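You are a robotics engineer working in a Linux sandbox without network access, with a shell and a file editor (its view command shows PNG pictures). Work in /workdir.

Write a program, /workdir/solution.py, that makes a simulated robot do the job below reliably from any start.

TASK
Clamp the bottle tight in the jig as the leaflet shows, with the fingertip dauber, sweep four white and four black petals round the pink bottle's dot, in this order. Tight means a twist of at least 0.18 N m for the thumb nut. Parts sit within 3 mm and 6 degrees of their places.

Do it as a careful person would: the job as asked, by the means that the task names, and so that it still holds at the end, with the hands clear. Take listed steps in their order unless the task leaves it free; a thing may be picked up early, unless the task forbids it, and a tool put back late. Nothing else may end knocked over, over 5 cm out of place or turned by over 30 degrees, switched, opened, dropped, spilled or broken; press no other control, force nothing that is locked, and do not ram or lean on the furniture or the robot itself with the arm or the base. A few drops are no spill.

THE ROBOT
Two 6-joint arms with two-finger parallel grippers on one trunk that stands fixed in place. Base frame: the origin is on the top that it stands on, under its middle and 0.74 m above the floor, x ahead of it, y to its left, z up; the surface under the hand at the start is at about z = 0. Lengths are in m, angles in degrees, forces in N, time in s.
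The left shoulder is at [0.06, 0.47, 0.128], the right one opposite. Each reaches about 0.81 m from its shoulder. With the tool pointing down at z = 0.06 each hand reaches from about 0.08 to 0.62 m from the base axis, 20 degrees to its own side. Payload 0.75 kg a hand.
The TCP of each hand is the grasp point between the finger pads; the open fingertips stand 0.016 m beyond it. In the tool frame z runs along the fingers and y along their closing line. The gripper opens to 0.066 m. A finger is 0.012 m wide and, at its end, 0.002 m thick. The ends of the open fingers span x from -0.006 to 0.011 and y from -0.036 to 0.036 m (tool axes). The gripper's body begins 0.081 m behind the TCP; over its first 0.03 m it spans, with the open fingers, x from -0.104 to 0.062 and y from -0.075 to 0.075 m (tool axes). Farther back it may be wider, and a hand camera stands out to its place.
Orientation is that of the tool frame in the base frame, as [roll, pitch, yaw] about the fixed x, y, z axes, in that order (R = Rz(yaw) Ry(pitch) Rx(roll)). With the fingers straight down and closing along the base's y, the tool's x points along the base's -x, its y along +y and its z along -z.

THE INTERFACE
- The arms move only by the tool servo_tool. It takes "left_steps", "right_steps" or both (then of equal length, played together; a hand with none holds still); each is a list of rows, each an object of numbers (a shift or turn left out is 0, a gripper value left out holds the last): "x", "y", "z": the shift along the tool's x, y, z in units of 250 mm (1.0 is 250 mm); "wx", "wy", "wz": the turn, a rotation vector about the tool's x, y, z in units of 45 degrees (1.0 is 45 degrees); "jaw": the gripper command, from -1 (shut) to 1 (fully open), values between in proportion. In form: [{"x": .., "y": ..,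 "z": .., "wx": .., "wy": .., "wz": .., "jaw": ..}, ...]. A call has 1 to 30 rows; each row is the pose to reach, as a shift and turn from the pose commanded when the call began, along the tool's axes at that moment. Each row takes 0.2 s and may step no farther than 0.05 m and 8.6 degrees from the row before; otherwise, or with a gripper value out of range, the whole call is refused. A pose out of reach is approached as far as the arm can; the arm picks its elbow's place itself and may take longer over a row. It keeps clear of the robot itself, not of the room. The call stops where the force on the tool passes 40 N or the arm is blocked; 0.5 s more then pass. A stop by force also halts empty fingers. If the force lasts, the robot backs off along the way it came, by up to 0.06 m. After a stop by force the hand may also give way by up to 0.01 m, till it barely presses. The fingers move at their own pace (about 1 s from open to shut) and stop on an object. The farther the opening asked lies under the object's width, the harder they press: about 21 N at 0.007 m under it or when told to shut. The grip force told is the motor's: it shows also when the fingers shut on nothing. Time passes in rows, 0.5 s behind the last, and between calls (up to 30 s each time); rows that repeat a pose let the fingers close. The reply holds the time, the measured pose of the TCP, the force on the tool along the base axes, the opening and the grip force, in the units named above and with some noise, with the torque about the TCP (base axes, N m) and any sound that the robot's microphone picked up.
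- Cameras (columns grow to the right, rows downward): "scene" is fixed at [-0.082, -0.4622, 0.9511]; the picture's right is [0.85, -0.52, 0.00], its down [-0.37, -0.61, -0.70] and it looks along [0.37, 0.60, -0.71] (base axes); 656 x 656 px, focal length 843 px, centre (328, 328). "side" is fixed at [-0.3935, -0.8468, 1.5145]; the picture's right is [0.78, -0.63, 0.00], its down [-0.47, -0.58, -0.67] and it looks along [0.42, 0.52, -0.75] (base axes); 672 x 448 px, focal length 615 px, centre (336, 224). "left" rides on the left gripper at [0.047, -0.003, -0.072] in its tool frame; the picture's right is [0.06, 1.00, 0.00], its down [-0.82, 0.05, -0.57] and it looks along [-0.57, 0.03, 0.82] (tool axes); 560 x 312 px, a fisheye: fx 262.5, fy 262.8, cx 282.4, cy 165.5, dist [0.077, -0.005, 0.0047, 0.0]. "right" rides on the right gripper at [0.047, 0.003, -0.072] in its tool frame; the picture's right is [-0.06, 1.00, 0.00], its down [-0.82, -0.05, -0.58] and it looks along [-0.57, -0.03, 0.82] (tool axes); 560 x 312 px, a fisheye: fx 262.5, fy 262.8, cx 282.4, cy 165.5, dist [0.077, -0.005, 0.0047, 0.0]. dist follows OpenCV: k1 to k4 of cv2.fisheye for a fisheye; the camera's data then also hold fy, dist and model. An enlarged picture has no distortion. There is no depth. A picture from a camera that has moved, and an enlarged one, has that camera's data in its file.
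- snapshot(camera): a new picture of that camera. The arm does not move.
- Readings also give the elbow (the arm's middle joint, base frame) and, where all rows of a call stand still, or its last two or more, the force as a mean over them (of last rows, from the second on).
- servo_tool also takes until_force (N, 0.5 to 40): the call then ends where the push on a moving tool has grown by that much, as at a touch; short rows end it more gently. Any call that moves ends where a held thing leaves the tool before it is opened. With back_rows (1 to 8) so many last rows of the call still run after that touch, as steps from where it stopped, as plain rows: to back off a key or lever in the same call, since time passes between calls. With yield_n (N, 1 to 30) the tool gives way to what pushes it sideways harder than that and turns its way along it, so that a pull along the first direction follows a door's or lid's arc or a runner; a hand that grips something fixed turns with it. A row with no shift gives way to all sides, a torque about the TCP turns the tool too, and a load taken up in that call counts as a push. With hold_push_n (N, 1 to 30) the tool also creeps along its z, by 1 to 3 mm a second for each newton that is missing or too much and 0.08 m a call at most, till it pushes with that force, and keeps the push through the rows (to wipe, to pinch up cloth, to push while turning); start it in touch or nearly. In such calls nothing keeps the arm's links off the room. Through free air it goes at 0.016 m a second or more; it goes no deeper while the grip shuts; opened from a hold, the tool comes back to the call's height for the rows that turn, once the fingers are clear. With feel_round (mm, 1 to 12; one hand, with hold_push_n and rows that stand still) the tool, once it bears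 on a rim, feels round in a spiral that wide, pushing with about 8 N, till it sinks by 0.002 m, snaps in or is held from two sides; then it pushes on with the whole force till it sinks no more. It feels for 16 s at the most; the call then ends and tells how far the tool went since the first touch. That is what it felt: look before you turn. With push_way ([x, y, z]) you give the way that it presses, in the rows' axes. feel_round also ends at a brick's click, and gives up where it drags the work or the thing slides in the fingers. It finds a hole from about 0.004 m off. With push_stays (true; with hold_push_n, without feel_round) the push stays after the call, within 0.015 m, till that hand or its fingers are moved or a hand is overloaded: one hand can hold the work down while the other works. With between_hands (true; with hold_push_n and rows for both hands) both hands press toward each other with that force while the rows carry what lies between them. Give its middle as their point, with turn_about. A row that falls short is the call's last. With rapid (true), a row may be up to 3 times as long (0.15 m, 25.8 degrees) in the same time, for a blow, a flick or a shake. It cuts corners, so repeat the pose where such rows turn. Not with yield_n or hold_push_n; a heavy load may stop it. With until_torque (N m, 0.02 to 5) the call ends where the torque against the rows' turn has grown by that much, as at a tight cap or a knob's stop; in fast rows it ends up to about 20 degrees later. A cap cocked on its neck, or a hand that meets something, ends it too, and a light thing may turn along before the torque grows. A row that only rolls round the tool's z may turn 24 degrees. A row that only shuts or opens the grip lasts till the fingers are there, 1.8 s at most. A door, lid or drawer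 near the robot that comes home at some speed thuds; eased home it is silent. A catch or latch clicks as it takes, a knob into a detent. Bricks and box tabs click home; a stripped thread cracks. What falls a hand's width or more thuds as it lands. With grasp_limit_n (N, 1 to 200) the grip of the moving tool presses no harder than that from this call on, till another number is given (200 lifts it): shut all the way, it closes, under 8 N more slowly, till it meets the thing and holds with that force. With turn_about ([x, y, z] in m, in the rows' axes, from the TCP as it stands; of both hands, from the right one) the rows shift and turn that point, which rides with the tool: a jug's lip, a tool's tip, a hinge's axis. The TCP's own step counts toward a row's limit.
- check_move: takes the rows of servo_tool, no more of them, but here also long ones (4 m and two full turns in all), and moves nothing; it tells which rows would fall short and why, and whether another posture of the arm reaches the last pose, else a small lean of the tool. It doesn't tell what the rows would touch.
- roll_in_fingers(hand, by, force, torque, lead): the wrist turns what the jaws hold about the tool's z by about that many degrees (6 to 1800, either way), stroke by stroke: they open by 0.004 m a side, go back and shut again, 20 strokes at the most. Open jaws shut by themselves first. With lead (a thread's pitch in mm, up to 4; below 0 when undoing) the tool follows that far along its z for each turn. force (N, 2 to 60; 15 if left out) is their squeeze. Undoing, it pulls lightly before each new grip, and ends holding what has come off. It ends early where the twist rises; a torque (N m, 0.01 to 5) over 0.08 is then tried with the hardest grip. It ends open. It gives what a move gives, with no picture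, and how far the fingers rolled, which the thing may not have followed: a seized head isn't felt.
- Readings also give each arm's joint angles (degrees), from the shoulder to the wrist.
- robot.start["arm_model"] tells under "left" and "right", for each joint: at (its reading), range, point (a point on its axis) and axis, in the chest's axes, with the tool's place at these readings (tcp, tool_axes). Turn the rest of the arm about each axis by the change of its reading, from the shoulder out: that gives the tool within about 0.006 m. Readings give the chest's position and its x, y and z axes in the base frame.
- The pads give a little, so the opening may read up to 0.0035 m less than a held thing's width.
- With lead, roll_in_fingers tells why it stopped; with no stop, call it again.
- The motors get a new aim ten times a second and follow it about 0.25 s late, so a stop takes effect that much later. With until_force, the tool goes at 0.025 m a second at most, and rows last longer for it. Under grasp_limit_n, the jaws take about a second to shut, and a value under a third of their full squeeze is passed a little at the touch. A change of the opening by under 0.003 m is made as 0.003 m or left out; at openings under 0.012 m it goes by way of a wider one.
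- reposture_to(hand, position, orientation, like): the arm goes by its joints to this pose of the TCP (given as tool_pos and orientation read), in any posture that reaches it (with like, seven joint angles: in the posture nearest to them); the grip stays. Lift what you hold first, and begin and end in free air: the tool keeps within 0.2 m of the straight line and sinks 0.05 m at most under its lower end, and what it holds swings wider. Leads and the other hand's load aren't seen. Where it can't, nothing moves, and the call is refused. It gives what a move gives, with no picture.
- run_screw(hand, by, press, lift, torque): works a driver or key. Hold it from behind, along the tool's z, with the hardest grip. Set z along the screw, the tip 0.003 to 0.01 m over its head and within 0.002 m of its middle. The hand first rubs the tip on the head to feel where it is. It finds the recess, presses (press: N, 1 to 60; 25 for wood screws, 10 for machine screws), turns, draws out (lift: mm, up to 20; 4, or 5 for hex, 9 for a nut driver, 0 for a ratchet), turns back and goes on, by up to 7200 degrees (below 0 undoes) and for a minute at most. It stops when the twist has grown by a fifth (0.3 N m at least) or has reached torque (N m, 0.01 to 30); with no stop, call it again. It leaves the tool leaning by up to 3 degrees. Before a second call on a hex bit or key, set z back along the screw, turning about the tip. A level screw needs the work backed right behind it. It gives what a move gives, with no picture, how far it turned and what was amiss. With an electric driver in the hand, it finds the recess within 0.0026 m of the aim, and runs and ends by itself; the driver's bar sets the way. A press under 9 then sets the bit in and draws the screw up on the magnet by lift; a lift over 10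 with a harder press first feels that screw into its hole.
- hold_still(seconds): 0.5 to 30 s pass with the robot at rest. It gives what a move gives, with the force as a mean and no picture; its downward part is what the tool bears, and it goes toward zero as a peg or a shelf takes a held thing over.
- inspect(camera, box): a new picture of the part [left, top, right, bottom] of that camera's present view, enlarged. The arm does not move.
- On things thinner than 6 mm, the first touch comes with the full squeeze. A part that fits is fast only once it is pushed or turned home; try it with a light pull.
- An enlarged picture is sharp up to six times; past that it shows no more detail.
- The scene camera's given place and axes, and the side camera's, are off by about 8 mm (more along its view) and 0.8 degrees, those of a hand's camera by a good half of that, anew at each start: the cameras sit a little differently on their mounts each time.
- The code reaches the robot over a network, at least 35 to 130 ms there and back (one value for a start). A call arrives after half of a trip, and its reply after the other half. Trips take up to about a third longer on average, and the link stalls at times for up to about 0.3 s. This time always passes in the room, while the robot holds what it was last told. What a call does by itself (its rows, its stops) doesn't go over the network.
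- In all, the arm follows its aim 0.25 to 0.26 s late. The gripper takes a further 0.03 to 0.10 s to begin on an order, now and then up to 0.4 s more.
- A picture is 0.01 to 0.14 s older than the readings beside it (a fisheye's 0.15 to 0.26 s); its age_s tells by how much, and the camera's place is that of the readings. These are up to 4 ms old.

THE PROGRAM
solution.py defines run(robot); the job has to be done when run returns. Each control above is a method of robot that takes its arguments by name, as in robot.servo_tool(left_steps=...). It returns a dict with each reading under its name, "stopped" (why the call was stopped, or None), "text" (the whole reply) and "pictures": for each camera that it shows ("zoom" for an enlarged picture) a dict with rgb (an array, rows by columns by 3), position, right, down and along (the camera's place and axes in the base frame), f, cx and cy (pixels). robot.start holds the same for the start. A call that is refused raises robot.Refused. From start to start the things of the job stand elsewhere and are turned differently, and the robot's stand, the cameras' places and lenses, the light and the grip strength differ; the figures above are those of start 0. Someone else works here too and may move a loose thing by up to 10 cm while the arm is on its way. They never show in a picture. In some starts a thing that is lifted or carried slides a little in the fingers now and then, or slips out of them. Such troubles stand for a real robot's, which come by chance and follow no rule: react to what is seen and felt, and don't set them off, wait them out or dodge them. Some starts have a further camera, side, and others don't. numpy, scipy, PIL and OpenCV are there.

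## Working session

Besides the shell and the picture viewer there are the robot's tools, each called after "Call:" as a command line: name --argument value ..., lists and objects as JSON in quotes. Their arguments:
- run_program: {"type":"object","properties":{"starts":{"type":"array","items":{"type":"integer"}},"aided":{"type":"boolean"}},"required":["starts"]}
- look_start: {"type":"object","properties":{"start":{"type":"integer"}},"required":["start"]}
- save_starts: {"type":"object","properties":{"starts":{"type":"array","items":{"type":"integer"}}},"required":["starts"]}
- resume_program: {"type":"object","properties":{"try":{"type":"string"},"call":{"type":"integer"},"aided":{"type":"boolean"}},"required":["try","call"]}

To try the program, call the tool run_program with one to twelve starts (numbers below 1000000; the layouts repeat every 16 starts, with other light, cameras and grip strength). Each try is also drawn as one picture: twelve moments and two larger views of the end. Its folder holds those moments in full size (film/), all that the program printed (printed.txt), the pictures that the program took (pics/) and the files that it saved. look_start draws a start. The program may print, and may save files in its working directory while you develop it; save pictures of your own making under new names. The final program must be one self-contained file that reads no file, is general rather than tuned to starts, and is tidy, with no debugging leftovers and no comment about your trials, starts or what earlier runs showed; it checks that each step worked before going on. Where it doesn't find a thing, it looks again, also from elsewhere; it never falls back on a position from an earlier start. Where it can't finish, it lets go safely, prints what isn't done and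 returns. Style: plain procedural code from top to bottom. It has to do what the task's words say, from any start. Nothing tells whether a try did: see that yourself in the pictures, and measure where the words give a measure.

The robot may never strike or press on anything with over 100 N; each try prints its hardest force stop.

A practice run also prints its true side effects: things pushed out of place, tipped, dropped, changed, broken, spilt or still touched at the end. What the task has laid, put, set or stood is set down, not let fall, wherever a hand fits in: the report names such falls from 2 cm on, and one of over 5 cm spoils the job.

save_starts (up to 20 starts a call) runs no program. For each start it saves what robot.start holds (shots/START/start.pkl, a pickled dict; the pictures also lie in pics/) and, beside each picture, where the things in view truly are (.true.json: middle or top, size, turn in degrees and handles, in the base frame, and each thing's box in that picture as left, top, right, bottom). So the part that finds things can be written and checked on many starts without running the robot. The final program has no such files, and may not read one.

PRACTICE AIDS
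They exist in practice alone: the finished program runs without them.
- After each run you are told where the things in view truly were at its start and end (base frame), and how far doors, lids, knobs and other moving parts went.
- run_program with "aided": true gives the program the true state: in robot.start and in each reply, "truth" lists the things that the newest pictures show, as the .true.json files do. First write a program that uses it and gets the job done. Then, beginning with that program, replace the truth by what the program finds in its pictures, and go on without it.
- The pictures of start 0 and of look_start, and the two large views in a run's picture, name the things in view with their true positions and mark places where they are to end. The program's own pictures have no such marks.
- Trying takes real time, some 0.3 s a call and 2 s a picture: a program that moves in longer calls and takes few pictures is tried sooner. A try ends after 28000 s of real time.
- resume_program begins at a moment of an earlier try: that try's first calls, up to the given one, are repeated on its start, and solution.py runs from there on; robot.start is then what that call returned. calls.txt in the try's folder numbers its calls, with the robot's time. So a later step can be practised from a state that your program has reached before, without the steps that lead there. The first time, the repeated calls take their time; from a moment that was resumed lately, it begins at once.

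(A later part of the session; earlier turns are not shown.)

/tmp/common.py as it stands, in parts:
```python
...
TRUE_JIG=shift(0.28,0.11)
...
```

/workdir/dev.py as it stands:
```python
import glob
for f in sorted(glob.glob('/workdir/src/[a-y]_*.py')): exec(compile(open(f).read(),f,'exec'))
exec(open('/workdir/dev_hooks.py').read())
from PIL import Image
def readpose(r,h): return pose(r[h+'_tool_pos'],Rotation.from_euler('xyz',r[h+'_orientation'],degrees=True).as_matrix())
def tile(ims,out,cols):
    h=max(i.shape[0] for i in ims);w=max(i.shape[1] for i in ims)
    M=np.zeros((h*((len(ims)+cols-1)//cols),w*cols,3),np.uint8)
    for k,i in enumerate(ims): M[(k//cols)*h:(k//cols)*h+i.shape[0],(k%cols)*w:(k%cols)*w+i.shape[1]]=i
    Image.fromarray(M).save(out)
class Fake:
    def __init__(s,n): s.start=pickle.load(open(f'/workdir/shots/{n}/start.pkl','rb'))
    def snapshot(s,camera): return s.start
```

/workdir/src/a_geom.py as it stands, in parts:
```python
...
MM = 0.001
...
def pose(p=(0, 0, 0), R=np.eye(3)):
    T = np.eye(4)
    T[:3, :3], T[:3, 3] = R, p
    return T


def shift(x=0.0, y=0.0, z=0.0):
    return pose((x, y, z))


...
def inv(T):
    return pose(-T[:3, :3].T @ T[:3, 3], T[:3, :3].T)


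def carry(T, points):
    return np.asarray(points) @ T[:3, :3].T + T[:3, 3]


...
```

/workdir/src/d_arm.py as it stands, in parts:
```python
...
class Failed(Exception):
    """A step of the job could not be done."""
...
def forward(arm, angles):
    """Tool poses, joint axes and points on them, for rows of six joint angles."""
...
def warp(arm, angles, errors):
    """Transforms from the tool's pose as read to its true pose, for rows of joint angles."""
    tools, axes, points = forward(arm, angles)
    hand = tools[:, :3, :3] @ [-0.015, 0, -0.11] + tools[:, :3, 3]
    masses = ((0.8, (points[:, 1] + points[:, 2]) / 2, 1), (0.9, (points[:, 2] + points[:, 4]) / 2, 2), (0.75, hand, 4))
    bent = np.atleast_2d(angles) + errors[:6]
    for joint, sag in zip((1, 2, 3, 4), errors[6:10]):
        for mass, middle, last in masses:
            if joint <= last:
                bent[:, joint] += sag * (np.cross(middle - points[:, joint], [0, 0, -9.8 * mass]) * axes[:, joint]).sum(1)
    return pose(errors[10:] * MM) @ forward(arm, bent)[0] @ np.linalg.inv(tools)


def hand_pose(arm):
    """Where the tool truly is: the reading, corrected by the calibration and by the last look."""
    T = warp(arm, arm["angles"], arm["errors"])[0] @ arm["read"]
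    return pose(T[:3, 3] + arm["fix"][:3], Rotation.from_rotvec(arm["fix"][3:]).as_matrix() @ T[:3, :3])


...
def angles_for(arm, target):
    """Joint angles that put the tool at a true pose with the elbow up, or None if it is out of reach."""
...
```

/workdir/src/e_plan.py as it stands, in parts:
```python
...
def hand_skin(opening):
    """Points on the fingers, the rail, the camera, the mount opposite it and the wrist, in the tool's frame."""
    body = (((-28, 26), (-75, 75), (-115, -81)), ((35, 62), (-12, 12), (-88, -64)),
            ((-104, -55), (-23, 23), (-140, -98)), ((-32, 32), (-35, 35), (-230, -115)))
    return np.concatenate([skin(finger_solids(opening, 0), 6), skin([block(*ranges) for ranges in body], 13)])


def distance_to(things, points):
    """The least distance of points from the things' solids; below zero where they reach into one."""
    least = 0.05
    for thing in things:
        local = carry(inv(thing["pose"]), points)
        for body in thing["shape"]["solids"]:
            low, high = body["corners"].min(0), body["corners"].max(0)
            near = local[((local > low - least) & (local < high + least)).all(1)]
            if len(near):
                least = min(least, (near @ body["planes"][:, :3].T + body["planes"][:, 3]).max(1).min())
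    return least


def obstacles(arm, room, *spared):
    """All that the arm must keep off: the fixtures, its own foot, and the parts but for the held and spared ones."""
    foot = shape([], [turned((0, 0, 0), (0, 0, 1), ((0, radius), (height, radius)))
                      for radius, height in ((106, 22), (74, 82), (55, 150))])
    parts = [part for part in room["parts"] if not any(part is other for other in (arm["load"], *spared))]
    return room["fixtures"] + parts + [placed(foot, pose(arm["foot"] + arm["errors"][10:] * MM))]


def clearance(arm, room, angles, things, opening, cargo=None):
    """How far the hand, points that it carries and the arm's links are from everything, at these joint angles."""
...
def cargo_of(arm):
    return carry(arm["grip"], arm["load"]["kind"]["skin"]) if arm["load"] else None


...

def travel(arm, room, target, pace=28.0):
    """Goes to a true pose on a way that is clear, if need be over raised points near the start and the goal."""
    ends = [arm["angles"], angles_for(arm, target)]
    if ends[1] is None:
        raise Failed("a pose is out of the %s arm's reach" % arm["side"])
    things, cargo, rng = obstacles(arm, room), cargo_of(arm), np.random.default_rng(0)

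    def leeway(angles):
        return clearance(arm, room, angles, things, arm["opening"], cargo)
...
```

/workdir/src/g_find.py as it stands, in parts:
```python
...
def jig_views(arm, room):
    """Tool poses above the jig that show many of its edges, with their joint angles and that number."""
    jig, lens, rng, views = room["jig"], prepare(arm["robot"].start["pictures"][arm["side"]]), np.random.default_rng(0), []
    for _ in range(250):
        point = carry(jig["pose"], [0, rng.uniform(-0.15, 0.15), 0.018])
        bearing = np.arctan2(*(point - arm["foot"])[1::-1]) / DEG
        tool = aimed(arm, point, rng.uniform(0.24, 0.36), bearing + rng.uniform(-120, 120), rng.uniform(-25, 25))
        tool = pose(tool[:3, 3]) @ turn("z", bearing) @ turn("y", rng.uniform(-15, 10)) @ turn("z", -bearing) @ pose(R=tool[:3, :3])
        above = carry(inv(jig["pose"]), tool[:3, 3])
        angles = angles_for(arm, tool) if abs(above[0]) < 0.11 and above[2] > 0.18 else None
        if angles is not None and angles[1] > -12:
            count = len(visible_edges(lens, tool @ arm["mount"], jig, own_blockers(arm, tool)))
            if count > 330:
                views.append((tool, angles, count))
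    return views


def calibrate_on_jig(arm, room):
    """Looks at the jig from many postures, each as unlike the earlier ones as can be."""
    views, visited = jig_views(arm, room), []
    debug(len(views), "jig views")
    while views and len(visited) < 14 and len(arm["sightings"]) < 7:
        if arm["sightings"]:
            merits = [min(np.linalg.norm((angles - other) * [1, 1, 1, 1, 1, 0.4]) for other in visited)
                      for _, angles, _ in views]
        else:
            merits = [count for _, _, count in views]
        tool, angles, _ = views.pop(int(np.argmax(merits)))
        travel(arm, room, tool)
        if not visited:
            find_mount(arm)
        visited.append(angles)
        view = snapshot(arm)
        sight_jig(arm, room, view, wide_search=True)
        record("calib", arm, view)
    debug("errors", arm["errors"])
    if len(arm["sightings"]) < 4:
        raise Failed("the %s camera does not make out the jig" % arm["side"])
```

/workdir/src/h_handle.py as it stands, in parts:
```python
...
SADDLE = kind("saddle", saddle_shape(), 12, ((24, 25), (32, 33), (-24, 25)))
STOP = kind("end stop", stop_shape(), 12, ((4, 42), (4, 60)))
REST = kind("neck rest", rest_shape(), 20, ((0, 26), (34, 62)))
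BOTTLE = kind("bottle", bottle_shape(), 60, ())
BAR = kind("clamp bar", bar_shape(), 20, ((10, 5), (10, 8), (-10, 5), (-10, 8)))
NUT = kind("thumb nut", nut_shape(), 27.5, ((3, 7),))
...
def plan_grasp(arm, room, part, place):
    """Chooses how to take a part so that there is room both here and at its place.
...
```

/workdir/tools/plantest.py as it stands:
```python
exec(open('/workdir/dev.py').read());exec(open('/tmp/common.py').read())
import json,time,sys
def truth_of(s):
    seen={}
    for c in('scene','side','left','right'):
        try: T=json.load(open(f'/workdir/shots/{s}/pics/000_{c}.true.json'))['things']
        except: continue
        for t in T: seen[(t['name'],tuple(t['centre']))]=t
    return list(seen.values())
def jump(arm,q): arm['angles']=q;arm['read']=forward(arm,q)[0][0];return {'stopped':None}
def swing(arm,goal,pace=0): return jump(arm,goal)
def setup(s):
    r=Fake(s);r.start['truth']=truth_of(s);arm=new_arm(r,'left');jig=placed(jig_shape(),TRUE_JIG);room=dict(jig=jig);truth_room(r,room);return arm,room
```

```bash
cd /workdir; python3 - <<'E'
s=open('src/e_plan.py').read()
s=s[:s.index('def travel(')]
s+='''def find_way(arm, room, goal):
    """Joint angles to pass on a clear way to the goal. Branches grow from both ends till two can be joined."""
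    things, cargo, rng = obstacles(arm, room), cargo_of(arm), np.random.default_rng(0)
    ends = np.array([arm["angles"], goal])
    tight = np.array([clearance(arm, room, angles, things, arm["opening"], cargo) for angles in ends]) - 0.002

    def is_clear(a, b):
        stations = np.linspace(a, b, int(np.abs(b - a)[:5].max() / 2 + abs(b - a)[5] / 10) + 3)[1:]
        needed = (tight + 0.0004 * np.abs(stations[:, None, :3] - ends[:, :3]).sum(-1)).min(1).clip(None, 0.02)
        return all(clearance(arm, room, stations[k], things, arm["opening"], cargo) > needed[k]
                   for k in np.r_[-1, rng.permutation(len(stations) - 1)])

    if is_clear(*ends):
        return [goal]
    branches = [[ends[0]]], [[goal]]
    for attempt in range(500):
        own, other = branches[attempt % 2], branches[1 - attempt % 2]
        branch = own[int(len(own) * rng.random() ** 2)]
        offset = np.r_[rng.normal(0, min(0.003 * attempt, 0.07), 2), rng.uniform(-0.02 * (attempt > 20), 0.15)]
        angles = angles_for(arm, pose(offset) @ true_pose(arm, branch[-1]))
        if angles is not None and is_clear(branch[-1], angles):
            own.append(branch + [angles])
            for far in other[:1] + other[1:][-2:]:
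                if is_clear(angles, far[-1]):
                    way = own[-1] + far[::-1]
                    debug("way after", attempt, "with", len(way) - 2, "vias; ends", tight / MM)
                    return (way[::-1] if attempt % 2 else way)[1:]
    raise Failed("the %s arm finds no clear way" % arm["side"])


def travel(arm, room, target, pace=28.0):
    """Goes to a true pose on a clear way. Returns whether it got there without being stopped."""
    goal = angles_for(arm, target)
    if goal is None:
        raise Failed("a pose is out of the %s arm's reach" % arm["side"])
    return not any(swing(arm, angles, pace)["stopped"] for angles in find_way(arm, room, goal))
'''
s=s.replace('''    tools, axes, points = forward(arm, angles)
    tool = warp(arm, angles, arm["errors"])[0] @ tools[0]
    hand = hand_skin(round(opening))
    hand = carry(tool, hand''','''    _, axes, points = forward(arm, angles)
    hand = hand_skin(round(opening))
    hand = carry(true_pose(arm, angles), hand''')
s=s.replace("least = 0.05\n","least = 0.045\n")
open('src/e_plan.py','w').write(s)
s=open('src/d_arm.py').read()
s=s.replace('''def hand_pose(arm):''','''def true_pose(arm, angles):
    return warp(arm, angles, arm["errors"])[0] @ forward(arm, angles)[0][0]


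def hand_pose(arm):''')
open('src/d_arm.py','w').write(s)
s=open('src/g_find.py').read()
s=s.replace('''        tool, angles, _ = views.pop(int(np.argmax(merits)))
        travel(arm, room, tool)
''','''        angles, _ = views.pop(int(np.argmax(merits)))
        for station in find_way(arm, room, angles):
            swing(arm, station)
''').replace("for _, angles, _ in views]","for angles, _ in views]").replace("[count for _, _, count in views]","[count for _, count in views]").replace("views.append((tool, angles, count))","views.append((angles, count))").replace('"""Tool poses above the jig that show many of its edges, with their joint angles and that number."""','"""Joint angles at which the hand is above the jig and sees many of its edges, each with their number."""')
open('src/g_find.py','w').write(s)
E
cat > /tmp/p2.py <<'E'
exec(open('/workdir/tools/plantest.py').read())
LOG=[]
def debug(*a): LOG.append(a)
for s in map(int,sys.argv[1:]):
    arm,room=setup(s);J=TRUE_JIG
    steps=[(SADDLE,shift(0,-.105,.008)),(SADDLE,shift(0,-.015,.008)),(STOP,shift(0,-.154,.008)),(STOP,shift(0,.154,.008)),(REST,shift(0,.09,.018)),(BOTTLE,shift(0,0,.074)),(BAR,shift(0,.09,.092)),(NUT,shift(.036,.09,.106)),(NUT,shift(-.036,.09,.106))]
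    for k,P in steps:
        part=[p for p in room['parts'] if p['kind'] is k and 'done' not in p][0];t=time.time();LOG.clear();place=J@P;p0=part['pose'][:2,3]
        try:
          if k is not BOTTLE:
            part['pose'],place,grip,roll=plan_grasp(arm,room,part,J@P);arm['opening']=k['width']+12
            travel(arm,room,part['pose']@grip@roll@shift(z=-0.06))
            c=clearance(arm,room,angles_for(arm,part['pose']@grip@roll),obstacles(arm,room,part),arm['opening'])
            jump(arm,angles_for(arm,shift(z=0.02)@part['pose']@grip@roll));arm['load']=part;arm['grip']=inv(grip);arm['opening']=k['width']
            travel(arm,room,shift(z=0.03 if k is not REST else 0.115)@place@grip if k not in(BAR,NUT) else shift(z=0.04)@place@grip)
            arm['load']=None;part['pose']=place;jump(arm,angles_for(arm,shift(z=0.03)@place@grip))
            print(s,k['name'],p0,np.array(LOG[0][1]),'clear %.1f'%(c/MM),[(l[1],l[3]) for l in LOG[1:]],'%.1fs'%(time.time()-t),flush=True)
        except Failed as e: print(s,k['name'],p0,'FAILED',e,LOG[0][1]);arm['load']=None
        part['pose']=place;part['done']=1
E
(python3 /tmp/p2.py 0 1 2 3 4 5 6 7 > /tmp/p2a.txt 2>&1 &) ; python3 /tmp/p2.py 8 9 10 11 12 13 14 15 > /tmp/p2b.txt 2>&1; sleep 20; cat /tmp/p2a.txt /tmp/p2b.txt | grep -v "end stop"; grep -h "end stop" /tmp/p2a.txt | head -4
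```

```text
0 saddle [0.5  0.21] [  6.73   0.     0.     0.   -14.  ] clear 17.1 [(2, 2)] 2.3s
0 saddle [0.3 0.4] [1.44 0.   0.   0.   0.  ] clear 23.0 [(0, 1), (3, 3)] 0.7s
0 neck rest [0.18 0.31] [  5.93 180.     1.    20.     0.  ] clear 17.9 [(0, 1), (19, 3)] 2.1s
0 clamp bar [0.2  0.47] [  8.39 180.     1.     0.     0.  ] clear 12.4 [(54, 3), (0, 1)] 5.7s
0 thumb nut [0.36 0.25] [  2.73 150.     0.    10.     0.  ] clear 13.1 [(1, 1), (2, 2)] 2.0s
0 thumb nut [0.46 0.58] [ 8.45 30.    0.   20.   -7.  ] clear 9.8 [(0, 1), (1, 1)] 10.5s
1 saddle [0.37 0.3 ] [0.73 0.   0.   0.   0.  ] clear 13.4 [(1, 2)] 0.8s
1 saddle [0.31 0.46] [  1.2 180.    0.    0.    0. ] clear 23.0 [(0, 1), (3, 3)] 1.7s
1 neck rest [0.46 0.56] [11.35  0.    0.   20.   14.  ] clear 20.1 [(0, 1), (48, 3)] 6.2s
1 clamp bar [0.13 0.35] [ 19.2 180.    1.  -10.   14. ] clear 9.8 [(21, 4)] 10.4s
1 thumb nut [0.35 0.16] [ 15.44 120.     0.   -20.     7.  ] clear 7.8 [(1, 2), (2, 1)] 12.5s
1 thumb nut [0.33 0.56] [ 3.35 60.    0.   10.    0.  ] clear 13.1 [(0, 1), (1, 1)] 2.7s
2 saddle [0.28 0.47] [1.1 0.  0.  0.  0. ] clear 23.0 [(2, 2)] 0.8s
2 saddle [0.36 0.15] [3.3 0.  1.  0.  0. ] clear 15.2 [] 0.7s
2 neck rest [0.2  0.38] [  3.67 180.     1.     0.     0.  ] clear 23.0 [(2, 1), (8, 1)] 1.4s
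2 clamp bar [0.39 0.56] [13.2  0.   1.  10.   0. ] clear 9.5 [(164, 1), (1, 1)] 11.8s
2 thumb nut [0.34 0.36] [0.54 0.   0.   0.   0.  ] clear 14.0 [(0, 1), (0, 1)] 0.8s
2 thumb nut [0.32 0.53] [  2.67 120.     0.   -10.     0.  ] clear 13.1 [(2, 1), (1, 1)] 2.1s
3 saddle [0.35 0.31] [  1.15 180.     0.     0.     0.  ] clear 18.1 [(4, 3)] 0.7s
3 saddle [0.4  0.56] FAILED the left arm finds no clear way (np.float64(8.856910532619255), 0, 0, -20, -7)
3 neck rest [0.31 0.44] [  2.8 180.    1.    0.    0. ] clear 23.0 [(0, 1), (1, 2)] 1.2s
3 clamp bar [0.29 0.52] [7.41 0.   1.   0.   0.  ] clear 15.0 [(28, 1), (1, 1)] 3.9s
3 thumb nut [0.16 0.27] [ 2.49 90.    0.    0.    0.  ] clear 14.0 [(0, 1), (13, 2)] 3.8s
3 thumb nut [0.17 0.35] [  2.58 270.     0.    10.     0.  ] clear 13.1 [(0, 1), (1, 1)] 2.6s
4 saddle [0.3  0.55] FAILED the left arm finds no clear way (np.float64(5.16750245656891), 180, 0, 0, 7)
4 saddle [0.34 0.4 ] [  0.78 180.     0.     0.     0.  ] clear 22.2 [(4, 5)] 0.7s
4 neck rest [0.2  0.28] [  3.89 180.     1.     0.     0.  ] clear 23.0 [(0, 1), (9, 3)] 1.6s
4 clamp bar [0.21 0.52] [ 10.36 180.     1.     0.     0.  ] clear 9.4 [(60, 1), (1, 1)] 8.3s
4 thumb nut [0.34 0.44] [  0.56 150.     0.     0.     0.  ] clear 14.0 [(0, 1), (0, 1)] 0.9s
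4 thumb nut [0.15 0.36] [ 4.6 90.   0.  20.   0. ] clear 12.3 [(0, 1), (36, 4)] 5.5s
5 saddle [0.1  0.26] [ 2.63  0.    0.   10.    0.  ] clear 23.0 [] 0.9s
5 saddle [0.44 0.57] [ 20.05 180.     0.    10.   -20.  ] clear 6.9 [(205, 3), (194, 3)] 22.6s
5 neck rest [0.28 0.35] [2.16 0.   1.   0.   0.  ] clear 23.0 [(3, 2), (6, 1)] 1.2s
5 clamp bar [0.23 0.46] [  7.35 180.     1.     0.     0.  ] clear 15.0 [(2, 1), (0, 1)] 4.6s
5 thumb nut [0.36 0.27] [  1.82 300.     0.     0.     0.  ] clear 11.1 [(0, 1), (0, 1)] 1.0s
5 thumb nut [0.23 0.58] [ 5.27 90.    0.   20.    0.  ] clear 10.8 [(0, 1), (1, 1)] 5.9s
6 saddle [0.43 0.57] FAILED the left arm finds no clear way (np.float64(14.119164511214153), 180, 1, 0, -20)
6 saddle [0.3 0.4] [  1.55 180.     0.     0.     0.  ] clear 23.0 [(5, 3)] 0.9s
6 neck rest [0.22 0.45] [  2.77 180.     1.     0.     0.  ] clear 20.2 [(0, 1), (3, 2)] 0.9s
8 saddle [0.16 0.19] [  1.37 180.     0.     0.     0.  ] clear 16.9 [(2, 1)] 0.8s
8 saddle [0.48 0.56] [  7.21   0.     0.   -10.     7.  ] clear 10.0 [(22, 3), (115, 3)] 9.1s
8 neck rest [0.29 0.39] [  2.32 180.     1.     0.     0.  ] clear 23.0 [(6, 2), (1, 2)] 2.2s
8 clamp bar [0.29 0.55] [ 13.23 180.     1.     0.   -14.  ] clear 10.6 [(134, 4), (1, 1)] 13.3s
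8 thumb nut [0.08 0.33] [  4.39 180.     0.    20.     0.  ] clear 12.3 [(0, 1), (1, 1)] 5.6s
8 thumb nut [0.35 0.06] [  3.93  30.     0.   -10.     0.  ] clear 10.2 [(1, 1), (0, 1)] 6.2s
9 saddle [0.42 0.28] [2.55 0.   1.   0.   0.  ] clear 14.1 [(1, 2)] 1.5s
9 saddle [0.43 0.34] [  3.7 180.    0.    0.   -7. ] clear 11.3 [(2, 2)] 2.4s
9 neck rest [0.33 0.39] [2.37 0.   1.   0.   0.  ] clear 23.0 [(0, 1), (0, 1)] 0.7s
9 clamp bar [0.24 0.55] [10.24  0.    1.    0.   -7.  ] clear 10.0 [(38, 1), (1, 1)] 6.5s
9 thumb nut [0.14 0.25] [0.6 0.  0.  0.  0. ] clear 14.0 [(0, 1), (28, 3)] 1.7s
9 thumb nut [0.31 0.49] [ 0.64 60.    0.    0.    0.  ] clear 14.0 [(0, 1), (1, 1)] 1.0s
10 saddle [0.31 0.41] [1.27 0.   0.   0.   0.  ] clear 23.0 [(1, 1)] 0.5s
10 saddle [0.15 0.33] [  6.48 180.     0.   -20.     0.  ] clear 23.0 [(13, 3)] 3.3s
10 neck rest [0.37 0.56] [ 5.28  0.    0.   20.    0.  ] clear 23.0 [(0, 1), (10, 3)] 2.2s
10 clamp bar [0.46 0.57] [ 20.4 180.    3.   10.   -7. ] clear 9.2 [(1, 1)] 7.9s
10 thumb nut [0.24 0.56] [  3.31 300.     0.    10.     0.  ] clear 11.8 [(0, 1), (1, 1)] 2.7s
10 thumb nut [0.3  0.34] [  0.98 330.     0.     0.     0.  ] clear 14.0 [(0, 1), (0, 1)] 0.9s
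11 saddle [0.51 0.55] [6.38 0.   1.   0.   7.  ] clear 14.4 [(33, 2), (85, 3)] 7.3s
11 saddle [0.28 0.45] [1.29 0.   0.   0.   0.  ] clear 23.0 [(0, 1), (4, 4)] 0.7s
11 neck rest [0.33 0.31] [2.43 0.   1.   0.   0.  ] clear 23.0 [(0, 1), (1, 2)] 0.8s
11 clamp bar [0.08 0.23] [7.44 0.   1.   0.   0.  ] clear 15.0 [(2, 1), (1, 1)] 3.5s
11 thumb nut [0.42 0.28] [  0.92 300.     0.     0.     0.  ] clear 14.0 [(0, 1), (1, 1)] 0.9s
11 thumb nut [0.21 0.53] [  0.98 270.     0.     0.     0.  ] clear 10.0 [(49, 3), (1, 1)] 2.5s
12 saddle [0.42 0.56] FAILED the left arm finds no clear way (np.float64(18.203537230355234), 180, 1, 10, -20)
12 saddle [0.26 0.38] [1.5 0.  0.  0.  0. ] clear 23.0 [(7, 3)] 1.8s
12 neck rest [0.35 0.3 ] [  2.14 180.     1.     0.     0.  ] clear 12.7 [(131, 4), (0, 1)] 7.7s
12 clamp bar [0.32 0.54] [ 10.1 180.    1.    0.   -7. ] clear 12.8 [(2, 1), (8, 2)] 5.7s
12 thumb nut [0.26 0.48] [  0.55 300.     0.     0.     0.  ] clear 14.0 [(0, 1), (0, 1)] 1.0s
12 thumb nut [0.35 0.1 ] [  6.26 300.     0.   -20.     0.  ] clear 11.7 [(0, 1), (1, 2)] 5.4s
13 saddle [0.11 0.19] [  0.94 180.     0.     0.     0.  ] clear 23.0 [] 0.4s
13 saddle [0.36 0.26] [2.38 0.   0.   0.   0.  ] clear 9.6 [(0, 1), (4, 4)] 1.0s
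13 neck rest [0.23 0.43] [  2.06 180.     1.     0.     0.  ] clear 23.0 [(0, 1), (4, 1)] 1.0s
13 clamp bar [0.27 0.54] [11.27  0.    1.   10.    0.  ] clear 14.1 [(94, 1), (1, 1)] 12.7s
13 thumb nut [0.49 0.54] [  2.88 300.     0.   -10.     0.  ] clear 13.1 [(111, 3), (3, 2)] 6.6s
13 thumb nut [0.45 0.29] [  1.77 120.     0.     0.     0.  ] clear 10.7 [(0, 1), (1, 2)] 0.9s
14 saddle [0.37 0.56] [ 10.25 180.     2.     0.    14.  ] clear 10.4 [(64, 4)] 7.5s
14 saddle [0.32 0.34] [  0.67 180.     0.     0.     0.  ] clear 18.7 [(0, 1), (3, 2)] 0.6s
14 neck rest [0.33 0.44] [  2.42 180.     1.     0.     0.  ] clear 23.0 [(0, 1), (1, 2)] 1.7s
14 clamp bar [0.15 0.3 ] [ 13.28   0.     1.   -10.     0.  ] clear 14.1 [(10, 1), (24, 5)] 13.1s
14 thumb nut [0.23 0.53] [ 1.59 90.    0.    0.    0.  ] clear 10.8 [(0, 1), (1, 1)] 1.1s
14 thumb nut [0.43 0.56] [ 5.05 30.    0.   20.    0.  ] clear 12.3 [(0, 1), (2, 2)] 4.6s
15 saddle [0.34 0.26] [  2.87 180.     1.     0.     0.  ] clear 15.3 [(0, 1)] 0.7s
15 saddle [0.46 0.28] [0.76 0.   0.   0.   0.  ] clear 10.8 [(1, 2)] 0.4s
15 neck rest [0.33 0.41] [2.68 0.   1.   0.   0.  ] clear 23.0 [(4, 1), (1, 2)] 1.0s
15 clamp bar [0.28 0.52] [  7.28 180.     1.     0.     0.  ] clear 15.0 [(2, 1), (1, 1)] 3.5s
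15 thumb nut [0.14 0.29] [  2.48 270.     0.    10.     0.  ] clear 13.1 [(4, 2), (10, 3)] 2.3s
15 thumb nut [0.25 0.41] [  0.58 270.     0.     0.     0.  ] clear 14.0 [(0, 1), (0, 1)] 1.0s
0 end stop [0.43 0.48] [  0.69 180.     0.     0.     0.  ] clear 23.0 [(6, 1), (7, 3)] 1.0s
0 end stop [0.43 0.39] [  0.56 180.     0.     0.     0.  ] clear 23.0 [(36, 1), (0, 1)] 2.6s
1 end stop [0.43 0.48] [  0.69 180.     0.     0.     0.  ] clear 14.4 [(6, 1), (7, 3)] 2.3s
1 end stop [0.43 0.39] [  0.56 180.     0.     0.     0.  ] clear 23.0 [(36, 1), (0, 1)] 4.6s
```

```bash
cd /workdir && ls && ls src runs tools && wc -l src/*.py dev*.py && cat build.sh
```

```text
__pycache__
build.sh
dev.py
dev_hooks.py
dev_vis.py
mont.py
pics
runs
shots
solution.py
src
start0
tools
runs:
001_start0
003_start0
004_start0
004_start3
004_start5
005_start0
005_start1
006_start0
006_start1
007_start0
007_start2
008_start0
008_start2
009_start0
009_start7

src:
a_geom.py
b_shapes.py
c_vision.py
d_arm.py
e_plan.py
f_look.py
g_find.py
h_handle.py

tools:
plantest.py
refine.py
   61 src/a_geom.py
  139 src/b_shapes.py
  245 src/c_vision.py
  179 src/d_arm.py
  104 src/e_plan.py
  111 src/f_look.py
   84 src/g_find.py
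   78 src/h_handle.py
   13 dev.py
   37 dev_hooks.py
    5 dev_vis.py
 1056 total
#!/bin/bash
# build.sh main.py : development build
cat src/[a-y]_*.py dev_hooks.py "$@" > solution.py && python3 -m py_compile solution.py
```

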